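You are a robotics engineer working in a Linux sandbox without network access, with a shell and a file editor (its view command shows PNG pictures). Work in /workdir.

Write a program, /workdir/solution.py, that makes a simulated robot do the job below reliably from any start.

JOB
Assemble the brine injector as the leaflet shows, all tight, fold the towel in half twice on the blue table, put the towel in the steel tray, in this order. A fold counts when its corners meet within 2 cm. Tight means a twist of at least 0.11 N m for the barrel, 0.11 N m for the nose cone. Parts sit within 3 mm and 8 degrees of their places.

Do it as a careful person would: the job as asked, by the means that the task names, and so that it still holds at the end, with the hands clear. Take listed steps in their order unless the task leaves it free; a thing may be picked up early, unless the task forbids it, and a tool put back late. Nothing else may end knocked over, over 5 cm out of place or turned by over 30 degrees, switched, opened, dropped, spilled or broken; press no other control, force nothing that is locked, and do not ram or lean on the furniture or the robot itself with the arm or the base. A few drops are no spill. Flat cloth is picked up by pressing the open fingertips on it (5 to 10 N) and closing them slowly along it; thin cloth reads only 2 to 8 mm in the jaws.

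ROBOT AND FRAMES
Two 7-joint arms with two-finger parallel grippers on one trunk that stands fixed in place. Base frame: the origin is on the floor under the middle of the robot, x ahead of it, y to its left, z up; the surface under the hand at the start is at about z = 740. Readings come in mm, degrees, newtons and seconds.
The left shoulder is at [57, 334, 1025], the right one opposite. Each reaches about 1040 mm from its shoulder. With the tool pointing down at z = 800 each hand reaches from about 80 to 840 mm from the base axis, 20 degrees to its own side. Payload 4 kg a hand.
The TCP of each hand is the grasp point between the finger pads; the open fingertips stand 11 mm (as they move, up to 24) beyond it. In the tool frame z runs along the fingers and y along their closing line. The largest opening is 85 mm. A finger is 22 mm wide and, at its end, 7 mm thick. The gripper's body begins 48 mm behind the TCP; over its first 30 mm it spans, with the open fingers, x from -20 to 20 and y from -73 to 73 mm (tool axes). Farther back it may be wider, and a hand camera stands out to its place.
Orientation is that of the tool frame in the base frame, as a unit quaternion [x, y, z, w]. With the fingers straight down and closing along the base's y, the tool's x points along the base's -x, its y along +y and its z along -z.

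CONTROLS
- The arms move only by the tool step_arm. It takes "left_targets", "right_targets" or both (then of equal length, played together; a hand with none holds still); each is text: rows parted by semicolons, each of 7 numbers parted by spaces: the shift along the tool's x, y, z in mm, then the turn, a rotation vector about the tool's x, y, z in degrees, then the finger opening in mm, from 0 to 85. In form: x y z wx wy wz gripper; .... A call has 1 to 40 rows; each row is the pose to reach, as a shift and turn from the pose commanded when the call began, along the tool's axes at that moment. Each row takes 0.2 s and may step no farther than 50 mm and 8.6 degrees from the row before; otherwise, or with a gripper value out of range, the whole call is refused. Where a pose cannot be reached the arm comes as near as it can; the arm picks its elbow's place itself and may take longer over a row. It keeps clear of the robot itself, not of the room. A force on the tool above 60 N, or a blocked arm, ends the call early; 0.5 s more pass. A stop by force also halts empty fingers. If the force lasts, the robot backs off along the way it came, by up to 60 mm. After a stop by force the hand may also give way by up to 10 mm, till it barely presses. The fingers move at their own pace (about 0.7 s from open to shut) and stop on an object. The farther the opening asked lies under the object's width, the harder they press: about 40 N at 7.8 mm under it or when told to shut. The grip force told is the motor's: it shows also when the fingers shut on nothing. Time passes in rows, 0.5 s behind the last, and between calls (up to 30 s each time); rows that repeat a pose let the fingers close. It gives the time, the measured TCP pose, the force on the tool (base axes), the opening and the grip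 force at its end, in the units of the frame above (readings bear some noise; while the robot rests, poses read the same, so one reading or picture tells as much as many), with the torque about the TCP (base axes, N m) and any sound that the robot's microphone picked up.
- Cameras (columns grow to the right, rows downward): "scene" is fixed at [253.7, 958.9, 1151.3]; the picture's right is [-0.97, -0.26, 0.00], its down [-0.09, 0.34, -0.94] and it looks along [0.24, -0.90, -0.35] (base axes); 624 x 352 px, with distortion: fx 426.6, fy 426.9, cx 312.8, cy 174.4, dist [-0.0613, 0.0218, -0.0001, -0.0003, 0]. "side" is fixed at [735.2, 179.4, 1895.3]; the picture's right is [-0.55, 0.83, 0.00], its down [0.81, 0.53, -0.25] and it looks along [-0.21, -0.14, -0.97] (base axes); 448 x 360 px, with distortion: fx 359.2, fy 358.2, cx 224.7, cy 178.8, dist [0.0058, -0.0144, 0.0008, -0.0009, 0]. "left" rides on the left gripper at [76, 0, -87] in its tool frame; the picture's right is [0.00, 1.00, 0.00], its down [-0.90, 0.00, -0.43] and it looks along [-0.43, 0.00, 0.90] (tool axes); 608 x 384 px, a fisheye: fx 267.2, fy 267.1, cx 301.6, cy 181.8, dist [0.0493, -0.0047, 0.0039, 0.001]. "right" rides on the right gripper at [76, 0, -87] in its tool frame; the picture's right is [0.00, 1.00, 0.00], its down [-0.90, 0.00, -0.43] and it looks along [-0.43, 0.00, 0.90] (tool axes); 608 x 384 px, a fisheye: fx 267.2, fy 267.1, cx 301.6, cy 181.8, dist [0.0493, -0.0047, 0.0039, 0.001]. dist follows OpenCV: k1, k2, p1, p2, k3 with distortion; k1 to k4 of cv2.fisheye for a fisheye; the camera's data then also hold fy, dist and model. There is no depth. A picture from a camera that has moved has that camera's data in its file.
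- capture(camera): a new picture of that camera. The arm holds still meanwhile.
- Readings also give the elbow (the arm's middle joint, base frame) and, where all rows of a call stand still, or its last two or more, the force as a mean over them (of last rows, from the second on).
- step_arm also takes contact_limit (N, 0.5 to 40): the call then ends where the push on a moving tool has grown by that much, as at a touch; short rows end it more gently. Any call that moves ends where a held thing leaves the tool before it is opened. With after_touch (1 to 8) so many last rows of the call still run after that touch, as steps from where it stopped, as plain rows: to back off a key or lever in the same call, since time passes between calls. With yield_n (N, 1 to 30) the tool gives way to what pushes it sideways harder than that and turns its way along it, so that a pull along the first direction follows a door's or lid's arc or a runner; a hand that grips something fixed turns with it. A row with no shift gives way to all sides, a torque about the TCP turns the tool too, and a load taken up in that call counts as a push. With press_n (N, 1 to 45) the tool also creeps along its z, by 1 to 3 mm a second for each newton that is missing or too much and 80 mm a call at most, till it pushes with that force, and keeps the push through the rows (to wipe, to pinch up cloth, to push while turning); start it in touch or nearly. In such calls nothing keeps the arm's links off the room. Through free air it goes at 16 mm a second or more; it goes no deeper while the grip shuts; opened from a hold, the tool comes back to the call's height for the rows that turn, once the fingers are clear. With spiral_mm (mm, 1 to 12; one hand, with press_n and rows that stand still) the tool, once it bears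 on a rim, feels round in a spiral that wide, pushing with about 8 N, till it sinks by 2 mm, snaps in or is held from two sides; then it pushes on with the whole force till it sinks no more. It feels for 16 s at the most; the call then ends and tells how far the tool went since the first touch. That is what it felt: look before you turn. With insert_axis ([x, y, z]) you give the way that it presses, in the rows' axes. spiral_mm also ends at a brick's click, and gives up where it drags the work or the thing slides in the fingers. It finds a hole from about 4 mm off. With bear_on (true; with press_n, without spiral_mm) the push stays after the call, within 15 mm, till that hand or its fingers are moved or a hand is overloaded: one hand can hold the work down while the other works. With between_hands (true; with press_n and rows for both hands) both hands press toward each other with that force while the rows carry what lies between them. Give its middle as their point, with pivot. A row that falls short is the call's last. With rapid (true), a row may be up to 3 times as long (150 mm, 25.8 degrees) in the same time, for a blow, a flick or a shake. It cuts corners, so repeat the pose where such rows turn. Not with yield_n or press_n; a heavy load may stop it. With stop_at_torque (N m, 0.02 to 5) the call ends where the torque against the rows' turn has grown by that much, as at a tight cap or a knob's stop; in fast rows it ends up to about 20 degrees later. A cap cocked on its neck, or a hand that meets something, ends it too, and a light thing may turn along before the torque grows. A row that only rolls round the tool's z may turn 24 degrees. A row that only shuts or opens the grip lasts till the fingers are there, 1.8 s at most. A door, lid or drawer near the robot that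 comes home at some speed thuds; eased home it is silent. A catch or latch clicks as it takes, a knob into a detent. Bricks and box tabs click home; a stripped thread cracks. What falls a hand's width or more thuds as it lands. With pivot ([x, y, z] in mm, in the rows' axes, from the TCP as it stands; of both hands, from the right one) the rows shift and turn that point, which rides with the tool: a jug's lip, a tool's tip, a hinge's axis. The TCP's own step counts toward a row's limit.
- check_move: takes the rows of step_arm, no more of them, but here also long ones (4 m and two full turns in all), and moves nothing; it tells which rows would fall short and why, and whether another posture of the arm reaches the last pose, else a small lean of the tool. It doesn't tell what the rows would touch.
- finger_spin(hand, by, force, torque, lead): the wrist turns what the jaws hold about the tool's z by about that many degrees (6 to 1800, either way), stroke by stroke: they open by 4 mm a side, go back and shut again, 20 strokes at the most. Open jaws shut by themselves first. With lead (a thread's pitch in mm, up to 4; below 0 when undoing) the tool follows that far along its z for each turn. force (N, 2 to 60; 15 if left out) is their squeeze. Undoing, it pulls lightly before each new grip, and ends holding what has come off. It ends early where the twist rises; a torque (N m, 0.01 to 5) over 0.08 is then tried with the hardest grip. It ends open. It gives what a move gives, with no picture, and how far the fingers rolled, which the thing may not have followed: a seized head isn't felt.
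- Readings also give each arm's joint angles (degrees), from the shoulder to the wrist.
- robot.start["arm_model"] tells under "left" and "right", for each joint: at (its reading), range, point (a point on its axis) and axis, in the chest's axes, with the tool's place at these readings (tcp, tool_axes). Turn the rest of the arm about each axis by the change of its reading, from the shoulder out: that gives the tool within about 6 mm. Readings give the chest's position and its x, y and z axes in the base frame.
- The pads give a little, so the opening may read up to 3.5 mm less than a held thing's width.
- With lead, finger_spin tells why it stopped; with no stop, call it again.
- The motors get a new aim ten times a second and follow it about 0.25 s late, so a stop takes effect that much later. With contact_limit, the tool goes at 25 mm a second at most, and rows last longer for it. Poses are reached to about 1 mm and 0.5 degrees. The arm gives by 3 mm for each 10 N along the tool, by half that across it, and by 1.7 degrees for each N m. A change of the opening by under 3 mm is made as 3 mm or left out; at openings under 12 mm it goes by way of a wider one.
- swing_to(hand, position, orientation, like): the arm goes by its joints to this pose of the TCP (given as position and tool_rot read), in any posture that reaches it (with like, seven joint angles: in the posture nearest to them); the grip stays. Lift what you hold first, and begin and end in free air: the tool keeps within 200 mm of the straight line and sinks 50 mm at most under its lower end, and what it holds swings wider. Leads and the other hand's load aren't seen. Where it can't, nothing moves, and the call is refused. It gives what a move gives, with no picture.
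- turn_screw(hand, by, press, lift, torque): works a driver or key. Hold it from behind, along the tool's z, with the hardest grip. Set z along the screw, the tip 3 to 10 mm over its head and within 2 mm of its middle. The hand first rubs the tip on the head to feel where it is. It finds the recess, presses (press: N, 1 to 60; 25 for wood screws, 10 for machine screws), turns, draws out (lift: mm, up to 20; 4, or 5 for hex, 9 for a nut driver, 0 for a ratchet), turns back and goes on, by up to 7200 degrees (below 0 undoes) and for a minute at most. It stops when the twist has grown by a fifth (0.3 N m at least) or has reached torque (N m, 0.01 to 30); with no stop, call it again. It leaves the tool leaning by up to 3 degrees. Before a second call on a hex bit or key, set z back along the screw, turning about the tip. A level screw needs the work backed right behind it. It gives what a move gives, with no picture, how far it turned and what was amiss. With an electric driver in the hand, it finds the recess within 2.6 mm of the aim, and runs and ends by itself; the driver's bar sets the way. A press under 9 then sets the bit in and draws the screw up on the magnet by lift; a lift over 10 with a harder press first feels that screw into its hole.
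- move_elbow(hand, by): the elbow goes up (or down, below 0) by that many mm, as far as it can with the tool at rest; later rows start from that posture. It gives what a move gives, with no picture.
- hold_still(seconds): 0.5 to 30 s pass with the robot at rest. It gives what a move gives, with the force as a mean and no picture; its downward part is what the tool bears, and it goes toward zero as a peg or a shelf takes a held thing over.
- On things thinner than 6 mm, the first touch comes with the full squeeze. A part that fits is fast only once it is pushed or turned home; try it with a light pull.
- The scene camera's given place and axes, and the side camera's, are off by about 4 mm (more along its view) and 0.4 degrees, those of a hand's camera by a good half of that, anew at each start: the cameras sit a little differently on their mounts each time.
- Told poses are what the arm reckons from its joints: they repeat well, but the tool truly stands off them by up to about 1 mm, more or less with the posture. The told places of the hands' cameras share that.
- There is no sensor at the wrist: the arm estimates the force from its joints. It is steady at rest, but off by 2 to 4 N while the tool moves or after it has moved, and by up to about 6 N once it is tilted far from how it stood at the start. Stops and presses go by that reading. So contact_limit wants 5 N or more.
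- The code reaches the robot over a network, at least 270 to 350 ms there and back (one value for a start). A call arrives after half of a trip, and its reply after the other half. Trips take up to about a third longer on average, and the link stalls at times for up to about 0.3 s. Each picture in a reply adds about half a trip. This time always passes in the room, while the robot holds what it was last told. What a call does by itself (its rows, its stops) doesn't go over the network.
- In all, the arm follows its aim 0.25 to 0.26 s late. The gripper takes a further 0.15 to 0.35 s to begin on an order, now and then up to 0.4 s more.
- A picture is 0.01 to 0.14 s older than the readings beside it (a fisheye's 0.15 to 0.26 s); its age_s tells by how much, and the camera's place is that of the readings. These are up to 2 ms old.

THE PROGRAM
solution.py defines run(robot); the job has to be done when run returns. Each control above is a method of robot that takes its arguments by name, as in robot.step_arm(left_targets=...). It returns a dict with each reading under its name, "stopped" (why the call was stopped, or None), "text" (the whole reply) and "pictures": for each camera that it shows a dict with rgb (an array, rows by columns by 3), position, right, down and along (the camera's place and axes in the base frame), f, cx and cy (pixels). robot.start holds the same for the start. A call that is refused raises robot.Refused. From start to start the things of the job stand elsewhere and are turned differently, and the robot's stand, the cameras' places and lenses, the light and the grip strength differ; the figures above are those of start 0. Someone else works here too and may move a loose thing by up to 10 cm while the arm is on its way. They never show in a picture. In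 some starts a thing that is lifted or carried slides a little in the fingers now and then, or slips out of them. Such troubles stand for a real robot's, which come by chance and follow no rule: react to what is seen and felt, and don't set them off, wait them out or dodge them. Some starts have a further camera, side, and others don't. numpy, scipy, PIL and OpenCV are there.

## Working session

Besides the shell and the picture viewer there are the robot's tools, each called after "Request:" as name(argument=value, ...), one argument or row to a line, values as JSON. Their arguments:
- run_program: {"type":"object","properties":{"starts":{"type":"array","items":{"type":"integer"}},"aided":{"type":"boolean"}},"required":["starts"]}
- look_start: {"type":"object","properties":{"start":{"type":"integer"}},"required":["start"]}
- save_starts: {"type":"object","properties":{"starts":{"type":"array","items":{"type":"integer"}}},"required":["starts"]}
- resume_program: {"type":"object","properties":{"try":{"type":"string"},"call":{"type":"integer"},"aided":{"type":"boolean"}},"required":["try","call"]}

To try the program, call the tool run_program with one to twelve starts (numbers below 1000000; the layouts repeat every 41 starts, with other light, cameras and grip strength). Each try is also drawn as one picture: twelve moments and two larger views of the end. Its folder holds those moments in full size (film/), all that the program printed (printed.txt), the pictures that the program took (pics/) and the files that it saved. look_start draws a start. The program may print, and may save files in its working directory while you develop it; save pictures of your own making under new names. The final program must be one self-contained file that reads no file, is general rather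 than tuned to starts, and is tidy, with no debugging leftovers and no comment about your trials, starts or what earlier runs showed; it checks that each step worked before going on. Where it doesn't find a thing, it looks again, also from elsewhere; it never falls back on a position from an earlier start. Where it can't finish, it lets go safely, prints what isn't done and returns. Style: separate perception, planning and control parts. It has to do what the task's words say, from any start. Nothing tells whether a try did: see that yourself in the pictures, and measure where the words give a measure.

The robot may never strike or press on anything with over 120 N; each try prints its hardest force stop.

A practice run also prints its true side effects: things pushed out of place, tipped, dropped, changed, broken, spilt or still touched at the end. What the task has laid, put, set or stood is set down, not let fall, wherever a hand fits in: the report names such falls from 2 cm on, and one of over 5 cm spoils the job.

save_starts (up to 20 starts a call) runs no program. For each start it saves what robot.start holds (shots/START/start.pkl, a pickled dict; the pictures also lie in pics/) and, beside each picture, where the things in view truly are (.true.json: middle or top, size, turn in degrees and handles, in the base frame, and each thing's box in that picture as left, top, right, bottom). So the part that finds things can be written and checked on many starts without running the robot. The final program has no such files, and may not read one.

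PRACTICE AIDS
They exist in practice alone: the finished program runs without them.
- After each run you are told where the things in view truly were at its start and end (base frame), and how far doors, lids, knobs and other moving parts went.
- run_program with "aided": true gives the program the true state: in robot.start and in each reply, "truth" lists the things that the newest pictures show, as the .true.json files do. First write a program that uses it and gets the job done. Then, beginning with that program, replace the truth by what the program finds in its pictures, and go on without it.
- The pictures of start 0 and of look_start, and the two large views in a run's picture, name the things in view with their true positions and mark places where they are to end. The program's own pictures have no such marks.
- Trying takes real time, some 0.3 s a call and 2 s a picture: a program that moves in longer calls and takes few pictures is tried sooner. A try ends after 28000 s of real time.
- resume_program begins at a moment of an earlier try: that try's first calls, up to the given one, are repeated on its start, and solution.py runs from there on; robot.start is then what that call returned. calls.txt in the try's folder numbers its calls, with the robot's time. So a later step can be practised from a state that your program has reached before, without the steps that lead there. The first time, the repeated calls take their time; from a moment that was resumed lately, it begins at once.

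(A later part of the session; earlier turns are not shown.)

```bash
cd /workdir; cat src/i_control.py; ls exp; grep -ln "resum" exp/* tmp/*.py; head -5 runs/017_start7/calls.txt; grep -n "inspect[12]" runs/017_start7/log.txt runs/017_start18/log.txt
```

```text
# ---------------------------------------------------------------------------
# Control: moves and pictures
# ---------------------------------------------------------------------------

class Trouble(Exception):
    """A step did not go as planned; it may be tried again."""


class Blocked(Trouble):
    """A move was not begun, for want of a way."""


class Bump(Trouble):
    """An arm met something on its way."""


class Slip(Trouble):
    """What a hand held has left it."""


class Failure(Exception):
    """The job can't go on."""


class Rig:
    """The robot, with its two arms and what is known of the things round it."""

    def __init__(self, robot):
        self.robot, self.reply = robot, robot.start
        self.left, self.right = self.arms = Arm(robot.start, "left"), Arm(robot.start, "right")
        self.things = {"table": TABLE}
        self.planner = Planner(self.arms, self.things)
        self.table_colours, self.clicks = {}, 0
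        self.chance = np.random.default_rng(0)

    def call(self, control, goals=(), **arguments):
        """Use one of the robot's controls. Returns why it was stopped, or None."""
        try:
            self.reply = getattr(self.robot, control)(**arguments)
        except self.robot.Refused as refusal:
            raise Blocked(f"{control} was refused: {refusal}") from None
        self.clicks += bool(re.search("heard:.*(click|snap)", self.reply["text"]))
        for arm in self.arms:
            arm.read(self.reply)
            aim = goals[arm].towards(arm.pose, 0.4) if arm in goals else arm.aim
            arm.aim = arm.pose if self.reply["stopped"] or max(aim.gap(arm.pose)) > 1.2 else aim
        for arm in self.arms:
            if arm.load and (arm.width < 2 or "left the tool" in str(self.reply["stopped"])):
                arm.load = None
                raise Slip(f"the {arm.name} hand lost what it held")
        return self.reply["stopped"]

    def view(self, arm, picture):
        view = View(picture, self.table_colours.get(arm.name))
        self.table_colours.setdefault(arm.name, view.table_colour)
        view.pose = view.pose @ arm.mount
        view.hiding = [Body(hand_shape(a.width), a.pose) for a in self.arms]
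        return view

    def look(self, arm):
        return self.view(arm, self.robot.capture(camera=arm.name)["pictures"][arm.name])

    @contextlib.contextmanager
    def avoiding(self, body):
        """Keep the arms out of a room whose contents are not known yet."""
        self.things["unknown"] = body
        try:
            yield
        finally:
            del self.things["unknown"]

    @staticmethod
    def rows(arm, track):
        steps = [(arm.aim.inverse() @ pose, opening) for pose, opening in track]
        return "; ".join(" ".join(f"{value:.2f}" for value in (*step.p, *rotvec(step.R), opening)) for step, opening in steps)

    def play(self, tracks, **options):
        """Run rows of (pose, opening), given for each arm that moves. Returns why they were stopped, or None."""
        for first in range(0, len(next(iter(tracks.values()))), 40):
            targets, goals = {}, {}
            for arm, track in tracks.items():
                targets[arm.name + "_targets"] = self.rows(arm, track[first:first + 40])
                goals[arm], arm.opening = track[first:first + 40][-1]
            stopped = self.call("step_arm", goals, **targets, **options)
            if stopped:
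                return stopped
        return None

    def in_reach(self, tracks):
        targets = {arm.name + "_targets": self.rows(arm, track[::-math.ceil(len(track) / 40)][::-1]) for arm, track in tracks.items()}
        try:
            text = self.robot.check_move(**targets)["text"]
        except self.robot.Refused:
            return False
        return "every row is in reach" in text and "fall short" not in text

    def glide(self, ways, openings):
        """Run each arm through its rows of (pose, joints), if they are in reach; tells whether it was done."""
        tracks = {arm: [(pose, openings.get(arm, arm.opening) if i > len(way) - 4 else arm.opening)
                        for i, (pose, _) in enumerate(way + way[-1:])] for arm, way in ways.items()}
        if not self.in_reach(tracks):
            return False
        stopped = self.play(tracks)
        if stopped:
            raise Bump(f"an arm was stopped on its way: {stopped}")
        return all(max(arm.pose.gap(way[-1][0])) < 5 for arm, way in ways.items())

    def follow(self, paths, step=35.0, rest=1, **options):
        """Move each arm on straight lines through the poses of its path, all in the same time."""
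        paths = {arm: [arm.aim, *path] for arm, path in paths.items()}
        counts = paces(paths.values(), step, 7.5)
        return self.play({arm: [(pose, arm.opening) for pose in through(path, counts) + path[-1:] * rest]
                          for arm, path in paths.items()}, **options)

    def line(self, arm, *path, **options):
        return self.follow({arm: path}, **options)

    def feel(self, arm, goal, step=1.5, limit=6.0):
        """Move slowly towards the goal; tells whether something was touched on the way."""
        return bool(self.line(arm, goal, step=step, rest=0, contact_limit=limit)) or norm(goal.p - arm.pose.p) > 2.5

    def creep(self, arm, goal, slow=8.0):
        """The same over a longer way, only the last of it slowly."""
        return self.feel(arm, goal.shifted(slow * unit(arm.pose.p - goal.p)), 5, 8) or self.feel(arm, goal)

    def set_opening(self, arm, opening, pace=85.0):
        count = max(1, math.ceil(abs(opening - arm.width) / pace))
        self.play({arm: [(arm.aim, value) for value in np.linspace(min(arm.width, 85), opening, count + 1)[1:]]})

    def travel(self, arm, goal, opening):
        """Go through free air to a (pose, joints), round whatever is known to stand in the way; tells whether it was done."""
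        for detour in (0, 0, 1, 2.5):
            stops, before = self.planner.route(arm, *goal, detour), arm.pose
            if stops is None:
                return False
            rows = self.planner.rows_for(arm, stops)
            if rows and self.glide({arm: rows}, {arm: opening}):
                return True
            if arm.pose is before and self.swing(arm, stops):
                if abs(opening - arm.opening) > 2:
                    self.set_opening(arm, opening)
                return True
        return False

    def swing(self, arm, stops):
        """Go by the joints through these stops; tells whether the robot took them all."""
        for pose, joints in stops:
            try:
                if max(arm.pose.gap(pose)) > 0.3 and self.call(
                        "swing_to", {arm: pose}, hand=arm.name, position=pose.p.tolist(), like=joints.tolist(),
                        orientation=Rotation.from_matrix(pose.R).as_quat().tolist()):
                    raise Bump(f"the {arm.name} arm was stopped on its way: {self.reply['stopped']}")
            except Blocked:
                return False
        return True

    def travel_both(self, goals, openings):
        """Take both arms to their (pose, joints), at once or in an order that leaves each a way; tells whether it was done."""
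        rows = self.planner.rows_for_both(goals)
        if rows and self.glide(rows, openings):
            return True

        def leeway(arm):
            return apart(arm.bulk(*zip(goals[arm]), 85), self.other(arm).claimed()[None])[0]

        for first, second in itertools.permutations(sorted(self.arms, key=leeway, reverse=True)):
            with first.imagined(*goals[first]):
                possible = self.planner.route(second, *goals[second])
            if possible and all(self.travel(arm, goals[arm], openings.get(arm, arm.opening)) for arm in (first, second)):
                return True
        return False

    def other(self, arm):
        return self.right if arm is self.left else self.left

    def choices(self, arm, poses, costs=0.0):
        """The cheapest few of these poses as (pose, joints), wherever the other arm is now."""
        return Planner([arm], self.things).choices(arm, poses, costs)

    def lead(self, arm, goals, opening, places, ahead=(), stay=False):
        """Take an arm to the first of these (pose, joints) that it gets to, and the other to one of its places.

        The places, poses with their costs, keep clear of the stops ahead too. With stay it moves only if it has to."""
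        other = self.other(arm)
        for goal in goals:
            with arm.imagined(*goal, ahead):
                free = stay and apart(arm.claimed()[None], other.claimed()[None])[0] > 25
            if free and self.travel(arm, goal, opening):
                return
            with arm.imagined(*goal, ahead):
                spots = self.planner.choices(other, *places, 25)
            if any(self.travel_both({arm: goal, other: spot}, {arm: opening}) for spot in spots):
                return
        raise Blocked(f"the {arm.name} arm has no way to where it is needed")

    def aside(self, arm, spot):
        """Places for an idle arm, out of the way to a spot and out of its picture."""
        side, yaw = arm.kinematics.outward, bearing(-arm.pose.R[:, 0] + arm.pose.R[:, 2])
        places = lattice((-90, -170, -260), (350, 420, 500), (1060, 1110), range(-90, 91, 30))
        x, y = np.clip(spot[0], 420, 560), side * np.clip(side * spot[1], -330, 200)
        poses = [Pose(vec(x + dx, y + side * dy, z), down(yaw + dyaw)) for dx, dy, z, dyaw in places]
        return poses, np.abs(places - places[3]).sum(1) / 150

    def let_go(self):
        """Lower whatever is still held till it bears on something, open the fingers and raise them."""
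        for arm in self.arms:
            with contextlib.suppress(Trouble):
                if arm.opening == 0 and arm.width > 0.9:
                    self.feel(arm, arm.pose.shifted((TABLE_Z + 25 - arm.pose.p[2]) * Z), 4)
                    arm.load = None
                    self.set_opening(arm, min(arm.width + 12, 85), 4)
                if arm.pose.p[2] < TABLE_Z + 280:
                    drawn_back = arm.pose @ Pose(-45 * Z)
                    self.line(arm, drawn_back, drawn_back.shifted(60 * Z), step=5, contact_limit=10)
base0.py
dbg.py
e1.py
e10.py
e11.py
e12.py
e13.py
e2.py
e3.py
e4.py
e5.py
e6.py
e7.py
e8.py
e9.py
which.py
1 0.7 s check_move
2 1.1 s check_move
3 11.4 s swing_to
4 11.7 s check_move
5 16.8 s swing_to
runs/017_start7/log.txt:101:  #79 v012_right_inspect1.pkl
runs/017_start7/log.txt:125:  #98 v015_right_inspect2.pkl
runs/017_start7/log.txt:149:  #117 v018_right_inspect2.pkl
runs/017_start18/log.txt:98:  #78 v012_right_inspect1.pkl
runs/017_start18/log.txt:120:  #96 v015_right_inspect2.pkl
runs/017_start18/log.txt:144:  #115 v018_right_inspect2.pkl
```

```bash
cd /workdir; cat src/j_scout.py src/m_job.py; sed -n 1,140p src/h_plan.py
```

```text
# ---------------------------------------------------------------------------
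# Control: looking for things
# ---------------------------------------------------------------------------

class Scout:
    """Finds the things with the hands' cameras."""

    SEARCH_ORDER = (CAP, CONE, PISTON, COLLAR, GUARD, NEEDLE, PLUNGER, NOZZLE, BARREL, SPRING)

    def __init__(self, rig):
        self.rig, self.things = rig, rig.things
        self.doubted = []

    def overview(self):
        """Find the large things from high up; returns the views."""
        rig = self.rig
        views = [rig.view(arm, rig.robot.start["pictures"][arm.name]) for arm in rig.arms]
        table, _ = locate_table(views)

        def over(y):
            places = lattice((-30, -80, -130, -200), (160, 180, 200), (-20, -30))
            return [Pose(table.p + (dx, y, 325), down(yaw, pitch)) for dx, yaw, pitch in places], np.arange(len(places)) / 12

        for left, right in ((330, -170), (130, -370), (450, -20)):
            with rig.avoiding(Body(Shape(Box((0, -600, 0), (340, 500, 265))), table)):
                rig.lead(rig.left, rig.choices(rig.left, *over(left)), 85, over(right))
            views += [rig.look(arm) for arm in rig.arms]
            for i, arm in enumerate(rig.arms if len(views) == 4 else ()):
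                arm.mount = camera_mount(views[i::2], arm.width)
                for view in views[i::2]:
                    view.pose = view.pose @ arm.mount
            found = find_furniture(views)
            missing = [name for name, (_, score) in found.items() if score < 0.45]
            if not missing:
                self.things.update({name: body for name, (body, _) in found.items()})
                return views
        raise Failure(f"the {missing[0]} is not to be found")

    def survey(self):
        """Find everything that the job needs."""
        rig, things = self.rig, self.things
        far = self.overview()
        table, middle = things["table top"].pose, things["stand"].pose @ vec(-10, 0, 35)
        with rig.avoiding(Body(Shape(Box((-340, -130, 0), (300, 615, 135))), table)):
            views = [self.look_down(table @ vec(x, 360, 0), 300) for x in (20, -130, -270)]
            for yaw in (230, 130):
                places = lattice((240, 265, 290), yaw + vec(-15, 0, 15), (-15, 0, 15))
                poses = [viewpoint(middle, distance, down(*angles)) for distance, *angles in places]
                views.append(self.look_from(rig.left, poses, places[:, 0] / 40))
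        stand, _ = refine(things["stand"], views[-2:], (5, 5, 1.5, 0, 0, 2), reaches=(5, 3, 2, 1.5))
        things["stand"] = stand.at(stand.pose.shifted((TABLE_Z - stand.pose.p[2]) * Z))
        things["towel"] = find_towel(views + far[2:], things) or self.hunt_towel()
        for part in self.SEARCH_ORDER:
            body, score = search(part, views + far[2:3], things, self.doubt)
            if score > 0.7 * part.least_score:
                things[part.name] = body
        for part in self.SEARCH_ORDER:
            if part.name not in things:
                self.hunt(part, things["board"].middle)
        self.note_pegs(things[PLUNGER.name].middle - things["board"].middle)

    def note_pegs(self, way):
        """The board's holders; it looks the same from both ends, but the plunger's lies this way."""
        pose = self.things["board"].pose
        self.things["pegs"] = Body(BOARD_PEGS, pose @ Pose(np.zeros(3), turn(Z, 180 * (pose.R[:, 0] @ way < 0))))

    def mind_board(self, view):
        """Look for the board anew if this view shows the bare table where it was."""
        pixels = view.project(self.things["board"].pose @ frame_points((-145, -50), (145, 50), 10, 12)[None])
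        bare = sample(view.likeness("blue"), pixels)[(sample(np.float32(view.open_to_view), pixels) > 0.9) & view.shows(pixels)]
        if (bare > 0.7).sum() > max(4, len(bare) / 5):
            with contextlib.suppress(Failure):
                self.find_again("board", find_board)
                self.note_pegs(self.things["pegs"].pose.R[:, 0])
            return False
        return True

    def look_from(self, arm, poses, costs, opening=85):
        rig = self.rig
        rig.lead(arm, rig.choices(arm, poses, costs), opening, rig.aside(rig.other(arm), poses[costs.argmin()].p), stay=True)
        return rig.look(arm)

    def look_down(self, spot, distance):
        """A view from above of the table round a spot."""
        places = lattice(distance + vec(0, 40, 80), (120, 150, 180, 210, 240), range(-50, 11, 10))
        poses = [viewpoint(vec(*spot[:2], TABLE_Z), far, down(*angles), 14) for far, *angles in places]
        costs = np.abs(places - (distance, 180, -10)) @ (1 / vec(60, 30, 20))
        return self.look_from(self.rig.left if spot[1] > -60 else self.rig.right, poses, costs)

    def close_look(self, arm, part, other_pose):
        """A near and open view of a part, that makes a good pair with one from another pose of the hand."""
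        body = self.things[part.name]
        places = lattice((170, 210, 260), range(0, 360, 20), (0, -20, 20, -40, -60))
        poses = [viewpoint(body.middle, distance, down(*angles), 4) for distance, *angles in places]
        points = body.pose @ body.shape.samples(15)
        screens = [other for other in self.rig.planner.obstacles(part.name, "table", "board", "pegs")
                   if other.distance(body.middle[None])[0] < 120]
        costs = [6 * unseen(points[::max(1, len(points) // 12)], pose, screens) + other_pose.gap(pose)[1] / 60
                 + abs(angle_between(pose @ CAMERA.p - body.middle, other_pose @ CAMERA.p - body.middle) - 45) / 12 for pose in poses]
        facing = np.abs(units(np.array([pose @ CAMERA.p for pose in poses]) - body.middle) @ body.axis)
        costs += places[:, 0] / 40 + 20 * self.doubt(body) * self.rig.chance.random(len(poses))
        return self.look_from(arm, poses, costs + 30 * (part.bore > 0) * shortfall(facing, 0.9), max(arm.opening, 25))

    def doubt(self, body):
        """What it counts against a match that closer looks there have shown no such part."""
        return 0.12 * sum(other.shape is body.shape and norm(other.middle - body.middle) < 20 for other in self.doubted)

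    def confirm(self, part, views):
        """Set a part's pose by these views, the newest last; if they don't show it there, look for it. Tells which."""
        known = self.things[part.name]
        body, score = recognise(part, views, known.middle, self.things, 12)
        if body and not part.sheer:
            score = min(score, 1.3 * match([Evidence(views[-1], part, self.things)], body, (1.5,)))
        if body and score > part.least_score * max(1 - 2 * self.doubt(known), 0.5):
            self.things[part.name] = part.at(matched(part, known.pose, body.pose))
            return self.mind_board(views[-1])
        self.doubted.append(self.things.pop(part.name))
        self.mind_board(views[-1])
        self.hunt(part, known.middle)
        return False

    def reconsider(self, part, arm):
        """Look again at a part that can't be got at where it seems to be; in the end, look for it elsewhere."""
        self.doubted.append(self.things[part.name])
        with contextlib.suppress(Blocked):
            if self.doubt(self.doubted[-1]) < 0.3:
                first = self.close_look(arm, part, arm.pose)
                self.confirm(part, [first, self.close_look(arm, part, arm.pose)])
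                return
        del self.things[part.name]
        self.hunt(part, self.things["board"].middle)

    def round_of_views(self, spot, distance):
        """Views of the table, of a spot first and then of all the rest, the nearest first."""
        spots = self.things["table top"].pose @ lattice((-230, -20, 190), (-470, -160, 150, 460), [0])
        for place in [spot, *sorted(spots, key=lambda place: norm(place - spot))]:
            try:
                view = self.look_down(place, distance)
            except Trouble:
                continue
            yield view

    def hunt(self, part, spot):
        """Look for a part that is not where it was."""
        def doubt(body):
            return self.doubt(body) + np.clip((norm((body.middle - spot)[:2]) - 120) / 1500, 0, 0.15)

        best, views = (None, 0.0), []
        for view in self.round_of_views(spot, 290):
            views = [*views[-1:], view]
            best = max(best, search(part, views, self.things, doubt), key=lambda found: found[1])
            if best[1] > part.least_score + 0.05:
                break
        if best[1] < 0.5 * part.least_score:
            raise Failure(f"the {part.name} is not to be found")
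        self.things[part.name] = best[0]

    def hunt_towel(self):
        for view in self.round_of_views(self.things["table top"].pose @ vec(-200, 0, 0), 400):
            towel = find_towel([view], self.things)
            if towel:
                return towel
        raise Failure("the towel is not to be found")

    def find_again(self, name, finder):
        """Look where one of the large loose things is now."""
        for view in self.round_of_views(self.things[name].middle, 380):
            body, score = finder([view.without(self.things["leaflet"], self.things["stand"])])
            if score > 0.55:
                self.things[name] = body
                return
        raise Failure(f"the {name} is not to be found")


# ---------------------------------------------------------------------------
# The job
# ---------------------------------------------------------------------------

def run(robot):
    rig = Rig(robot)
    scout = Scout(rig)
    undone = ["assemble the injector", "fold the towel twice and put it in the tray"]
    try:
        scout.survey()
        Assembly(rig, scout).run()
        undone.pop(0)
        TowelWork(rig, scout).run()
        print("The injector is assembled, and the folded towel lies in the tray.")
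    except Exception as failure:
        print(f"Not done: {'; '.join(undone)} ({failure}).")
    rig.let_go()


# ---------------------------------------------------------------------------
# Planning: room for the arms
# ---------------------------------------------------------------------------

@functools.lru_cache(maxsize=64)
def hand_balls(opening):
    """The hand as rows of (x, y, z, radius) in the tool frame."""
    half, tip = opening / 2, fingertip(opening)
    knuckle = np.linspace((16, -80), (half + 8, tip - 42), 4)
    coupler = np.linspace((half + 25, tip - 47), (57 + opening / 10, -68 - opening / 5), 3)
    side = np.concatenate([
        lattice((-11, -5.5, 0, 5.5, 11), (half, half + 6.8), [tip], [0]),
        lattice((-7.8, -2.6, 2.6, 7.8), [half + 3.4], tip - vec(4, 10, 17, 25, 33), [3.4]),
        lattice((-4, 4), [half + 7], tip - vec(11.5, 19, 27, 35), [5.5]),
        lattice((-6, 6), half + vec(9, 16, 25), [tip - 43], [8]),
        [(x, y, z, 6) for x in (-13, 0, 13) for y, z in knuckle],
        [(x, y, z, 9) for x in (-5, 5) for y, z in coupler],
        [(0, 10, -64, 16), (0, 24, -82, 21), (52, 27, -155, 22)]])
    middle = [(0, 0, -64, 16), (0, 0, -126, 43), (0, 0, -165, 42), (0, 0, -205, 48), (0, 0, -255, 48),
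              (0, 0, -309, 52), (82, 0, -99, 26), (55, 0, -112, 18), (52, 0, -155, 22)]
    return np.concatenate([side, side * [1, -1, 1, 1], middle])


def placed(balls, p, R):
    """The balls at each of several poses."""
    centres = balls[:, :3] @ R.transpose(0, 2, 1) + p[:, None]
    return np.concatenate([centres, np.broadcast_to(balls[:, 3:], centres.shape[:2] + (1,))], -1)


def placed_at(balls, poses):
    return placed(balls, np.array([pose.p for pose in poses]), np.array([pose.R for pose in poses]))


def link_balls(skeleton):
    """Upper arm and forearm as balls, for rows of (shoulder, elbow, wrist)."""
    shares = np.linspace(0.2, 1, 6)[:, None]
    centres = np.concatenate([skeleton[:, [i]] + shares * (skeleton[:, [i + 1]] - skeleton[:, [i]]) for i in (0, 1)], 1)
    return np.concatenate([centres, np.full(centres.shape[:2] + (1,), 58.0)], -1)


def gaps(balls, bodies, limit=50.0):
    """Each ball's distance from the nearest of the bodies, up to a limit."""
    x, y, z, radii = np.ascontiguousarray(balls.reshape(-1, 4).T)
    result, reach = np.full(len(radii), float(limit)), radii + limit
    for body in bodies:
        corners = body.pose @ body.shape.vertices
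        near = np.flatnonzero(z - reach < corners[:, 2].max())
        for values, low, high in zip((x, y), corners.min(0), corners.max(0)):
            near = near[np.abs(values[near] - (low + high) / 2) < (high - low) / 2 + reach[near]]
        if len(near):
            distances = body.distance(np.stack([x[near], y[near], z[near]], -1)) - radii[near]
            result[near] = np.minimum(result[near], distances)
    return result.reshape(balls.shape[:-1])


class Arm:
    """One arm as last read. Its load is a body in the tool frame; its mount corrects the camera's told pose.

    Rows count from its aim: the pose that it was sent to, in part corrected by where it got."""

    def __init__(self, start, name):
        self.name, self.kinematics = name, Kinematics(start, name)
        self.opening, self.load, self.mount = 85.0, None, Pose(np.zeros(3))
        self.bound_for = []
        self.read(start)
        self.aim = self.pose

    def read(self, reply):
        self.pose = Pose(reply[self.name + "_position"], Rotation.from_quat(reply[self.name + "_tool_rot"]).as_matrix())
        self.joints = np.array(reply[self.name + "_joint angles"], float)
        self.force = np.array(reply[self.name + "_ft_force"], float)
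        self.width = float(reply[self.name + "_gripper_width"])

    @contextlib.contextmanager
    def imagined(self, pose, joints, bound_for=()):
        """Let the arm count as standing elsewhere for a while."""
        real, self.pose, self.joints, self.bound_for = (self.pose, self.joints, self.bound_for), pose, joints, bound_for
        try:
            yield
        finally:
            self.pose, self.joints, self.bound_for = real

    def balls(self):
        """The hand and its load in the tool frame."""
        hand = hand_balls(self.width)
        if self.load is None:
            return hand
        points = self.load.pose @ self.load.shape.samples(14)
        return np.concatenate([hand, np.pad(points, ((0, 0), (0, 1)))])

    def bulk(self, poses, joints, opening):
        """The whole arm, coarsely, at each of these poses."""
        side = opening / 2
        hand = np.concatenate([hand_balls(opening)[-8:], lattice([0], (-1, 1), [0], [0]) * (side + 8) + (0, 0, 2, 22),
                               lattice([0], (-1, 1), [-72], [30]) * (1, 36 + side / 4, 1, 1),
                               lattice([0], (-1, 1), [-30], [28]) * (1, 16 + 0.8 * side, 1, 1)])
        return np.concatenate([placed_at(hand, poses), link_balls(self.kinematics.forward(joints)[2])], 1)

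    def claimed(self):
        """The room that the arm takes up where it is and where it is bound for."""
        return self.bulk(*zip((self.pose, self.joints), *self.bound_for), self.width).reshape(-1, 4)

    def sweep(self, start, end, step):
        """Tool positions, tool orientations and skeletons on the way through the joints between two (pose, joints)."""
        shares = spaced(0, 1, step / max(np.abs(end[1] - start[1]).max(), 16))[:, None]
        p, R, skeleton = self.kinematics.forward(start[1] + shares * (end[1] - start[1]))
        errors = [rotvec(R[i].T @ stop[0].R) for i, stop in ((0, start), (-1, end))]
        return (p + (1 - shares) * (start[0].p - p[0]) + shares * (end[0].p - p[-1]),
                R @ from_rotvec((1 - shares) * errors[0] + shares * errors[1]), skeleton)


def apart(balls, others):
    """For each row of both, the least distance between two sets of balls."""
    distances = np.linalg.norm(balls[:, :, None, :3] - others[:, None, :, :3], axis=-1)
    return (distances - balls[:, :, None, 3] - others[:, None, :, 3]).min((1, 2))


class Planner:
    """Finds postures and ways for the arms among the things that are known."""

    MARGIN = 28.0

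    def __init__(self, arms, things):
        self.arms, self.things = arms, things

    def obstacles(self, *ignoring):
        return [body for name, body in self.things.items() if name not in ("table top", *ignoring)]

    def room(self, arm, balls, *ignoring):
        """For each placing of the balls, their least distance from the things and from the other arm."""
        coarse = balls[:, (balls[0, :, 3] > 15) | (np.arange(balls.shape[1]) % 9 == 0)]
        return np.min([gaps(balls, self.obstacles(*ignoring)).min(-1),
                       *(apart(coarse, other.claimed()[None]) for other in self.arms if other is not arm)], axis=0)

    def hand_room(self, arm, balls):
        """The same for the hand, which also has to keep off the columns that bear the arms."""
        x, y, _ = arm.kinematics.shoulder
        column = lattice([x], (y, -y), (820, 920, 1020, 1120), [80])
```

```bash
cd /workdir; rm -f tmp/a.png; S=300 C=6 H=230 python tmp/tv5.py 17:22:2,3,4,5,6,7 17:2:3,4,5,6,7,8 '17:5:*'
```

```text
(no output)
```

View /workdir/tmp/a.png

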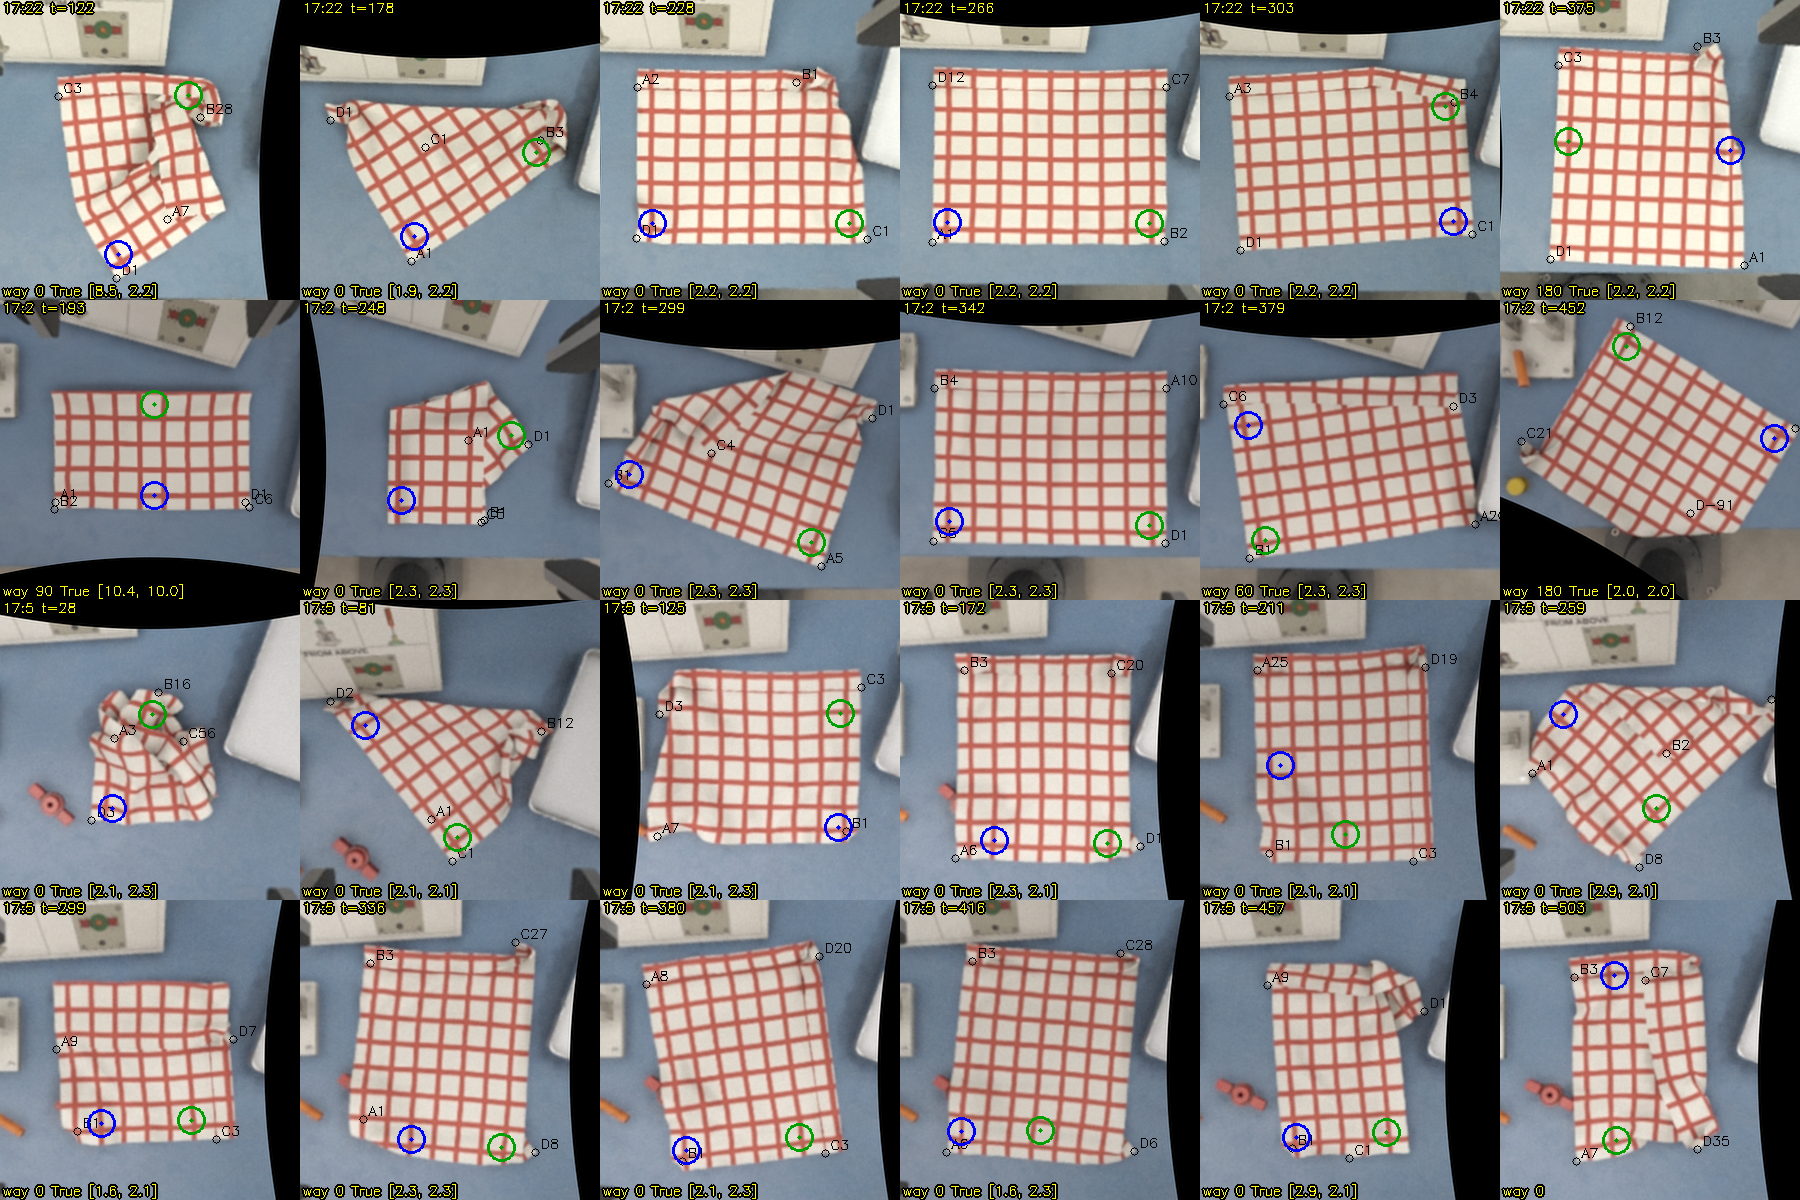

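```bash
cd /workdir; grep -n -A26 "LOOK t=193" runs/017_start2/log.txt | cut -c1-260; ls runs/017_start2/pics | head -40
```

```text
78:LOOK t=193 folds 1 area 0.54 rect 184 301 10 weaves [(21, [3, 7], [[1.0, 0.0], [0.4, 0.4]])] own [[432, 55, 1], [422, 56, 2], [425, -241, 6], [432, -237, 1]] open 0.5 top 17.0 gaps [9, 10, 292, 293, 296, 297] 
79-PRINT fold 1  seen True true 10 in 0.00
80-PLAN 0.5s optcost 0.0 fold [175. 145.] span 139 drop 110 lean 0 - front 90 way 90 [('right', 0.4, [583.0, -97.0, 764.0], 0), ('left', 1.6, [438.0, -97.0, 766.0], 14)] nips [[583.0, -97.0], [444.0, -97.0]]
81-  #62 step_arm t=200.1 l [417.8 -96.9 836.3] F[-0.6 -0.5  1.4] w80.0 r [603.7 -97.3 834.5] F[-1.1 -0.8 -0.4] w80.3  rows 18 q47  
82-  #64 v010_left_pre.pkl
83-LIKE 0.9759029502909957
84-  #65 step_arm t=202.8 l [438.2 -96.4 766.1] F[-1.7 -2.3  1.5] w80.0 r [583.  -97.6 763.8] F[-0.4 -0.2 -0.3] w80.3  rows 5 q10  
85-  #66 step_arm t=213.3 l [441.2 -97.5 768.5] F[ 0.2 -1.   9.2] w10.4 r [585.3 -96.3 766. ] F[-0.4  0.1 10. ] w10.4 {'press_n': 10} rows 23 q0  
86-  #67 step_arm t=215.2 l [437.  -95.9 798.7] F[ 0.5 -1.4  0.5] w10.0 r [581.3 -98.6 797. ] F[-1.4  0.7 -1.3] w10.4  rows 5 q3  
87-DRAW 2 True [10.4, 10.0]
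88-  #68 step_arm t=219.1 l [ 399.7 -293.5  911.6] F[ 0.6 -2.2 -1. ] w10.0 r [ 544.6 -293.   909.8] F[0.4 1.  0.3] w10.4  rows 15 q54  
89-DRAW 3 True [10.4, 10.0]
90-HANG own [[502, -215, 3], [391, -287, 26], [390, -294, 39], [480, -302, 1]] open 0.12 top 176.0 gaps [14, 89, 93, 98, 134, 141] 
91-  #70 step_arm t=224.6 l [399.8 -45.7 775.3] F[ 1.3 -1.3  0.7] w10.4 r [545.3 -46.1 772.9] F[-2.   0.   0.8] w10.0  rows 19 q92  
92-DRAW 5 True [10.0, 10.4]
93-  #71 step_arm t=231.0 l [399.8 -45.7 774.9] F[ 0.3 -0.8  0.2] w32.4 r [545.2 -46.2 773.1] F[-0.7  0.2  0.7] w32.0  rows 2 q0  
94-  #72 step_arm t=233.1 l [386.3 -27.2 825.2] F[-0.2 -1.1  0.4] w32.4 r [545.5 -27.5 824.9] F[-1.9 -0.4 -0.4] w32.0  rows 6 q28  
95-  #73 check right hand would fall short: row 23, 24 (row 23: joint 6, 7 at its end (1 is at the shoulder); short by 6.0 mm and 123.0 degrees; another posture of the arm reaches the last pose)
96-  #74 swing_to t=240.8 r [ 475.7 -426.7 1020.9] F[-0.2  1.4 -0.3] w32.0   q125  dq 2
97-  #75 step_arm t=242.4 r [ 475.4 -426.3 1021. ] F[-0.2  1.5 -0.5] w85.2  rows 1 q0  
98-  #76 v011_right_hang1.pkl
99-TRAY [ 519.6 -422.6  740. ] -13 0.96 None
100-  #78 step_arm t=247.8 l [ 384.3  260.1 1060. ] F[ 1.1 -1.7  1.1] w32.4 r [ 474.3 -144.  1020.4] F[-1.2  0.2  0.1] w85.2  rows 13 q76  
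101-  #79 v012_right_inspect2.pkl
102-LOOK t=248 folds 2 area 0.35 rect 183 198 100 weaves [(11, [4, 3], [[0.5, 0.1], [0.0, 0.4]])] own [[509, -142, 1], [387, -167, 1], [384, -161, 5], [503, -235, 1]] open 0.33 top 31.0 gaps [7, 93, 124, 126, 134, 140] 
103-PRINT fold 2  seen False true 140 in 0.00
104-CORNERS [(0.88, [499.0, -234.0]), (0.87, [384.0, -19.0]), (0.38, [385.0, -165.0]), (0.18, [560.0, -23.0])]
000_left.json
000_left.png
000_right.json
000_right.png
000_scene.json
000_scene.png
000_side.json
000_side.png
008_left.json
008_left.png
009_right.json
009_right.png
013_right.json
013_right.png
019_left.json
019_left.png
040_right.json
040_right.png
045_left.json
045_left.png
062_right.json
062_right.png
066_left.json
066_left.png
073_scene.json
073_scene.png
080_right.json
080_right.png
085_left.json
085_left.png
091_scene.json
091_scene.png
099_right.json
099_right.png
103_right.json
103_right.png
107_left.json
107_left.png
122_right.json
122_right.png
```

```bash
cd /workdir; cat exp/e11.py | head -60; python tmp/f2.py 016 2 22 32 40 7 38 18 63 48 79 12 5 2>&1 | grep -v fold1; for r in 014 015; do python tmp/f2.py $r $(ls -d runs/${r}_start* | sed 's/.*start//') 2>&1 | grep -v fold1; done
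```

```text
class TimeUp(BaseException): pass
def cap_time(rig, limit):
    old = Rig.call
    def call(self, *a, **k):
        if self.reply['t'] > limit: raise TimeUp()
        return old(self, *a, **k)
    Rig.call = call
# ASIDE, smooth0, smooth2, lean2, glide
VARIANTS = {2: (18, None, 0.5, 0, 0.35), 5: (18, None, None, 20, 0.35), 7: (18, None, 0.25, 0, 0.35), 12: (22, None, 0.5, 0, 0.35),
            16: (18, 0.5, 0.5, 0, 0.35), 19: (18, 0.5, 0.0, 0, 0.35), 4: (18, None, 0.0, 0, 0.35), 8: (15, None, None, 35, 0.35),
            11: (18, 0.25, 0.5, 0, 0.35), 22: (18, None, 0.5, 0, 0.25)}
def run(robot):
    global HANG, ASIDE, GLIDE
    rig, scout = begin(robot); s = which_start(); log('START', s, time.time())
    try:
        if s in VARIANTS:
            HANG = True; cap_time(rig, 560); v = VARIANTS[s]; log('VARIANT', v)
            ASIDE, TowelWork.SMOOTH[0], TowelWork.SMOOTH[2], LEANS[2], GLIDE = v
            if v[1] is not None: TURN[:] = 8, 0
            guarded(rig, lambda: towel_only(rig, scout))
        else:
            cap_time(rig, 1130)
            guarded(rig, lambda: assembly_only(rig, scout))
    except TimeUp:
        log('TIMEUP'); print('time up')
12 307 fold2 lean 0 way 60.0 rect 188 166 0.95 | before  147,  82, 4   106,  65, 3  -149,  85, 5  -148,  81, 3  | after   2,  5, 1   40, -6, 1  -21,  1, 6  -22,  0, 3 
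16 405 fold2 lean 0 way -30.0 rect 191 155 0.98 | before  146, -78, 1   146, -87, 1  -145, -88, 6  -140, -69, 1  | after  -4, 14, 1   17,-16, 6   -6, -9, 6   -6, 11, 3 
2 194 fold2 lean 0 way -90.0 rect 185 154 1.00 | before  142, -79, 1    83, -15, 2  -139, -78, 1  -145, -90, 1  | after  15, -6,13  -14, 26,13    0, -6,11    0,-13,15 
2 233 fold2 lean 0 way -13.0 rect 176 118 0.84 | before  -76, -85,13  -105, -52,13   -92, -85,11   -91, -92,15  | after  10,-10, 7   -7, 18,17   -2, -5, 9   -1, -2,15 
22 225 fold2 lean 0 way -90.0 rect 188 156 1.00 | before  148, -81, 1   149, -77, 1  -145, -81, 1  -145, -89, 2  | after   9, -7, 5   -3,  3, 1   -5,  4, 2   -1, -1, 2 
22 265 fold2 lean 0 way -15.0 rect 187 134 0.87 | before  -87, -91, 5  -100, -80, 1  -102, -79, 2   -98, -85, 2  | after  13, -8, 9   -7,  4, 5   -7,  2, 7    1,  2, 9 
4 264 fold2 lean 0 way -90.0 rect 188 155 1.00 | before  143, -78, 1   141, -88, 2  -146, -80,28  -135, -70,21  | after   0,  2, 9   13,-10, 4   -8,  0,13   -3,  9,12 
4 312 fold2 lean 0 way -13.0 rect 183 144 0.88 | before  -93, -83, 9   -79, -95, 4  -100, -86,13   -96, -76,12  | after   2,  0,15   -5, -4, 9    6, -6,14   -3, 11,18 
7 196 fold2 lean 0 way -90.0 rect 185 172 0.98 | before -178, -66, 1   179, -66, 3   178, -71, 7  -176, -72, 6  | after  -5, 15, 4    0, -7, 1    9,-19, 1   -2, 11,10 
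7 371 fold2 lean 0 way -90.0 rect 184 171 0.97 | before -179, -62, 1   176, -68, 7   174, -73,11  -173, -70, 5  | after  -7, 15, 4   -2, -6, 1   11,-19, 1   -2, 11,10 
8 246 fold2 lean 0 way -90.0 rect 187 159 1.00 | before -146, -88, 8  -142, -71, 1   148, -83, 2   147, -88, 3  | after   2,  1,18    0,  7, 7   -7, -3, 1    4, -5, 1 
8 286 fold2 lean 0 way -163.0 rect 180 149 0.92 | before  -91, -85,18   -93, -79, 7  -101, -90, 1   -89, -92, 1  | after  20,  3,25    6, 14,18  -17, -3, 6   -9,-13, 7 
23 340 fold2 lean 0 way 90.0 rect 189 157 0.97 | before -142, -92, 5  -148, -92, 1   147, -81, 1   152, -72, 3  | after   7,-11, 6   -8, -5, 2   -5,  6, 2    5, 10, 1 
7 401 fold2 lean 0 way 90.0 rect 191 167 0.92 | before -149,  82,18  -138,  82, 6   155,  64, 1   135,  94, 1  | after -13, 12, 1    3,  3, 4    0,-20, 1   11,  4, 1 
```

```bash
cd /workdir; grep -n -A8 "def level_under" src/*.py; grep -n -B1 -A4 "^TRAY" src/*.py; sed -n 140,286p src/h_plan.py; grep -n -A6 "def through\|def paces\|def down\|def fingertip\|def viewpoint" src/*.py
```

```text
src/g_parts.py:108:def level_under(point, things):
src/g_parts.py-109-    """The height of what a thing at this point rests on."""
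src/g_parts.py-110-    tops = [things[name].pose.p[2] + things[name].shape.pieces[0].high[2] for name in ("board", "stand", "tray") if name in things
src/g_parts.py-111-            and things[name].shape.pieces[0].distance(things[name].pose.inverse() @ vec(*point[:2], TABLE_Z + 2)) < 0]
src/g_parts.py-112-    return max(tops, default=TABLE_Z)
src/g_parts.py-113-
src/g_parts.py-114-
src/g_parts.py-115-def resting(part, middle, R, level):
src/g_parts.py-116-    """The pose of a part turned as R, its middle over a point, its lowest point on a level."""
src/c_things.py-39-                   *(Box((125 + 9 * s, -28, 10), (125 + 14 * s, 28, 18)) for s in (-1, 1)))
src/c_things.py:40:TRAY = Shape(Box((-127, -107, 0), (127, 107, 4)), *(Box((123 * s, -107, 0), (127 * s, 107, 25)) for s in (-1, 1)),
src/c_things.py-41-             *(Box((-127, 103 * s, 0), (127, 107 * s, 25)) for s in (-1, 1)))
src/c_things.py-42-LEAFLET_LEAN = turn(Y, -63)
src/c_things.py-43-LEAFLET = Shape(Box((0, -212, -4), (298, 212, 2)))
src/c_things.py-44-LEAFLET_FOOT = Shape(Box((0, -212, 0), (200, 212, 3)))
        column = lattice([x], (y, -y), (820, 920, 1020, 1120), [80])
        return np.minimum(self.room(arm, balls), apart(balls[:, ::9], column[None]))

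    def postures(self, arm, poses):
        """For each pose the best posture whose links stay clear, and its cost."""
        joints, cost = arm.kinematics.postures(poses)
        cost = cost + np.abs(joints - arm.joints).max(-1) / 200
        rows, order = np.arange(len(poses)), np.argsort(cost, axis=1)
        best, least = joints[rows, order[:, 0]], np.full(len(poses), np.inf)
        for rank in (0, 3, 6, 10, 15):
            pending = rows[np.isinf(least) & np.isfinite(cost[rows, order[:, rank]])]
            if len(pending):
                tried = joints[pending, order[pending, rank]]
                clear = self.room(arm, link_balls(arm.kinematics.forward(tried)[2])) > 15
                best[pending[clear]] = tried[clear]
                least[pending[clear]] = cost[pending[clear], order[pending[clear], rank]]
        return best, least

    def posture(self, arm, poses):
        """Joint angles for each of these neighbouring poses, all in one posture with the links clear, and its cost."""
        joints, cost = arm.kinematics.postures(poses)
        cost = np.where(np.abs(np.diff(joints, axis=0)).max((0, 2)) < 60, cost.max(0), np.inf)
        for best in np.argsort(cost)[[0, 3, 6, 10, 15]]:
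            if np.isfinite(cost[best]) and gaps(link_balls(arm.kinematics.forward(joints[:, best])[2]), self.obstacles()).min() > 15:
                return joints[:, best], float(cost[best])
        return None, np.inf

    def swing_is_clear(self, arm, start, end):
        """Whether the way through the joints between two (pose, joints) keeps the margin, bar at its ends."""
        p, R, skeleton = arm.sweep(start, end, 4)
        balls = placed(arm.balls(), p, R)
        room = np.minimum(self.hand_room(arm, balls), self.room(arm, link_balls(skeleton)))
        needed = np.full(len(room), self.MARGIN)
        for i in (0, -1):
            moved = np.linalg.norm(balls[..., :3] - balls[i, :, :3], axis=-1).max(1)
            needed = np.minimum(needed, room[i] - 2 + 0.15 * np.maximum(moved - 25, 0))
        return bool((room >= needed).all())

    def free_stops(self, arm, start, poses):
        """Those of the poses that lie in free air and that the arm can swing to in much the same posture."""
        options, cost = arm.kinematics.postures(poses)
        change = np.abs(options - start[1]).max(-1)
        rows, best = np.arange(len(poses)), (cost + change / 8).argmin(1)
        usable = np.isfinite(cost[rows, best]) & (change[rows, best] < 75) & (self.hand_room(arm, placed_at(arm.balls(), poses)) > 15)
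        stops = [(poses[i], options[i, best[i]]) for i in rows[usable]]
        return [stop for stop in stops if self.swing_is_clear(arm, start, stop)]

    def ways_out(self, arm, start):
        """Ways from a (pose, joints) up into free air, as lists of such stops."""
        pose, shoulder = start[0], arm.kinematics.shoulder
        inward = unit((shoulder - pose.p) * [1, 1, 0])
        ways = (Z, Z + 0.6 * inward, Z - pose.R[:, 2] / 2, Z + 1.5 * inward, *(Z + turn(Z, a) @ inward for a in (-55, 55)))
        stops = self.free_stops(arm, start, [pose.shifted(lift * way) for lift in (50, 110, 180, 260) for way in ways])
        found = [[start]] + [[start, stop] for stop in stops]
        hubs = [Pose(vec(x, share * shoulder[1], z), pose.R) for x, z in ((380, 1170), (480, 1100)) for share in (0.3, 1.2)]
        highest = max(found, key=lambda way: way[-1][0].p[2])
        return found + [highest + [hub] for hub in self.free_stops(arm, highest[-1], hubs)]

    def route(self, arm, goal, posture, detour=0):
        """Stops (pose, joints) that lead to the goal, or None. With a detour they pass that many times 100 mm higher."""
        start, end = (arm.pose, arm.joints), (goal, posture)
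        if not detour and self.swing_is_clear(arm, start, end):
            return self.split(arm, start, end)

        def length(pair):
            lowest = min(way[-1][0].p[2] for way in pair) - min(arm.pose.p[2], goal.p[2])
            return (sum(40 + norm(b[0].p - a[0].p) for a, b in itertools.pairwise(pair[0] + pair[1][::-1]))
                    + 10 * max(100 * detour - lowest, 0) * (detour > 0))

        pairs = sorted(itertools.product(self.ways_out(arm, start), self.ways_out(arm, end)), key=length)
        for up, over in pairs[:40] + pairs[40::5] + pairs[-12:]:
            if self.swing_is_clear(arm, up[-1], over[-1]):
                return [stop for leg in itertools.pairwise(up + over[::-1]) for stop in self.split(arm, *leg)]
        return None

    def split(self, arm, start, end):
        """Stops along a swing, so that no piece strays far from its straight line."""
        joints = np.linspace(start[1], end[1], 9)
        p, R, _ = arm.kinematics.forward(joints)
        stray = np.linalg.norm(p - np.linspace(p[0], p[-1], 9), axis=1).max()
        if stray < 150 and p[:, 2].min() > min(p[0, 2], p[-1, 2]) - 35:
            return [end]
        middle = (Pose(p[4], R[4]), joints[4])
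        return self.split(arm, start, middle) + self.split(arm, middle, end)

    def rows_for(self, arm, stops):
        """The way through these stops as (pose, joints) a row apart, or None where elbow or wrist have to be led."""
        rows = []
        for start, end in itertools.pairwise([(arm.pose, arm.joints), *stops]):
            p, R, skeleton = arm.sweep(start, end, 2)
            flips = start[1][1] < 0 or start[1][5] * end[1][5] < 200 or skeleton[0, 1, 2] < arm.kinematics.shoulder[2]
            if flips or gaps(link_balls(skeleton[::3])[:, :-2], self.obstacles(), 60).min() < 60:
                return None
            poses = [Pose(*pair) for pair in zip(p, R)]
            progress = np.cumsum([0] + [max(a.gap(b) / vec(47, 8.2)) + 1e-6 for a, b in itertools.pairwise(poses)])
            for place in np.interp(spaced(0, progress[-1], 1)[1:], progress, np.arange(len(poses))):
                i = min(int(place), len(poses) - 2)
                rows.append((poses[i].towards(poses[i + 1], place - i), start[1] + place / (len(poses) - 1) * (end[1] - start[1])))
        return rows

    def rows_for_both(self, goals):
        """Rows that take both arms to their (pose, joints) at the same time, or None."""
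        tracks = {}
        for arm, goal in goals.items():
            stops = Planner([arm], self.things).route(arm, *goal)
            tracks[arm] = stops and self.rows_for(arm, stops)
        if not all(tracks.values()):
            return None
        for delays in ((0, 0), (0, 5), (5, 0), (0, 12), (12, 0)):
            rows = {arm: [(arm.pose, arm.joints)] * (1 + delay) + track for delay, (arm, track) in zip(delays, tracks.items())}
            rows = {arm: track + track[-1:] * (max(map(len, rows.values())) - len(track)) for arm, track in rows.items()}
            room = apart(*(arm.bulk(*zip(*track), arm.width) for arm, track in rows.items()))
            if room.min() > min(self.MARGIN, room[0] - 3, room[-1] - 3):
                return {arm: track[1:] for arm, track in rows.items()}
        return None

    def choices(self, arm, poses, costs=0.0, margin=15.0):
        """The cheapest few of these poses that the arm can take and that differ from each other, as (pose, joints)."""
        joints, cost = self.postures(arm, poses)
        room = self.hand_room(arm, placed_at(arm.balls(), poses))
        cost = np.where(room > margin, cost + costs + np.maximum(1 - room / 40, 0), np.inf)
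        chosen = []
        while len(chosen) < 4 and np.isfinite(cost.min()):
            chosen.append((poses[cost.argmin()], joints[cost.argmin()]))
            cost[[max(chosen[-1][0].gap(pose)) < 40 for pose in poses]] = np.inf
        return chosen


def viewpoint(target, distance, R, above=8.0):
    """The tool pose, turned as R, whose camera has the target so many degrees above the middle of its picture."""
    return Pose(target - distance * (R @ CAMERA.R @ turn(X, above) @ Z) - R @ CAMERA.p, R)


def unseen(points, pose, bodies):
    """The share of the points that these bodies hide from the camera of a hand at this pose."""
    return hidden(points, pose @ CAMERA.p, bodies).mean()


def through(poses, counts):
    """Poses on the straight lines between these, so many on each."""
    return [a.towards(b, (i + 1) / count) for (a, b), count in zip(itertools.pairwise(poses), counts) for i in range(count)]


def paces(paths, step, turn_by):
    """How many steps each leg takes where several paths are run in the same time."""
    needs = [[max(a.gap(b) / vec(step, turn_by)) for a, b in itertools.pairwise(path)] for path in paths]
    return np.maximum(np.ceil(np.max(needs, axis=0)), 1).astype(int)
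src/a_geom.py:69:def down(yaw=0.0, pitch=0.0):
src/a_geom.py-70-    """Tool orientation: fingers down, the camera looking towards yaw; pitch swings the fingers that way."""
src/a_geom.py-71-    return turn(Z, yaw) @ turn(Y, -pitch) @ np.diag([-1.0, 1.0, -1.0])
src/a_geom.py-72-
src/a_geom.py-73-
src/a_geom.py-74-class Pose:
src/a_geom.py-75-    def __init__(self, p, R=None):
--
src/c_things.py:11:def fingertip(opening):
src/c_things.py-12-    """How far the fingertips stand beyond the TCP."""
src/c_things.py-13-    return math.sqrt(57.15 ** 2 - (opening / 2 - 5.4) ** 2) - 32.5
src/c_things.py-14-
src/c_things.py-15-
src/c_things.py-16-def hand_shape(opening):
src/c_things.py-17-    """The parts of a hand that can hide things from a camera."""
--
src/h_plan.py:268:def viewpoint(target, distance, R, above=8.0):
src/h_plan.py-269-    """The tool pose, turned as R, whose camera has the target so many degrees above the middle of its picture."""
src/h_plan.py-270-    return Pose(target - distance * (R @ CAMERA.R @ turn(X, above) @ Z) - R @ CAMERA.p, R)
src/h_plan.py-271-
src/h_plan.py-272-
src/h_plan.py-273-def unseen(points, pose, bodies):
src/h_plan.py-274-    """The share of the points that these bodies hide from the camera of a hand at this pose."""
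--
src/h_plan.py:278:def through(poses, counts):
src/h_plan.py-279-    """Poses on the straight lines between these, so many on each."""
src/h_plan.py-280-    return [a.towards(b, (i + 1) / count) for (a, b), count in zip(itertools.pairwise(poses), counts) for i in range(count)]
src/h_plan.py-281-
src/h_plan.py-282-
src/h_plan.py:283:def paces(paths, step, turn_by):
src/h_plan.py-284-    """How many steps each leg takes where several paths are run in the same time."""
src/h_plan.py-285-    needs = [[max(a.gap(b) / vec(step, turn_by)) for a, b in itertools.pairwise(path)] for path in paths]
src/h_plan.py-286-    return np.maximum(np.ceil(np.max(needs, axis=0)), 1).astype(int)
```

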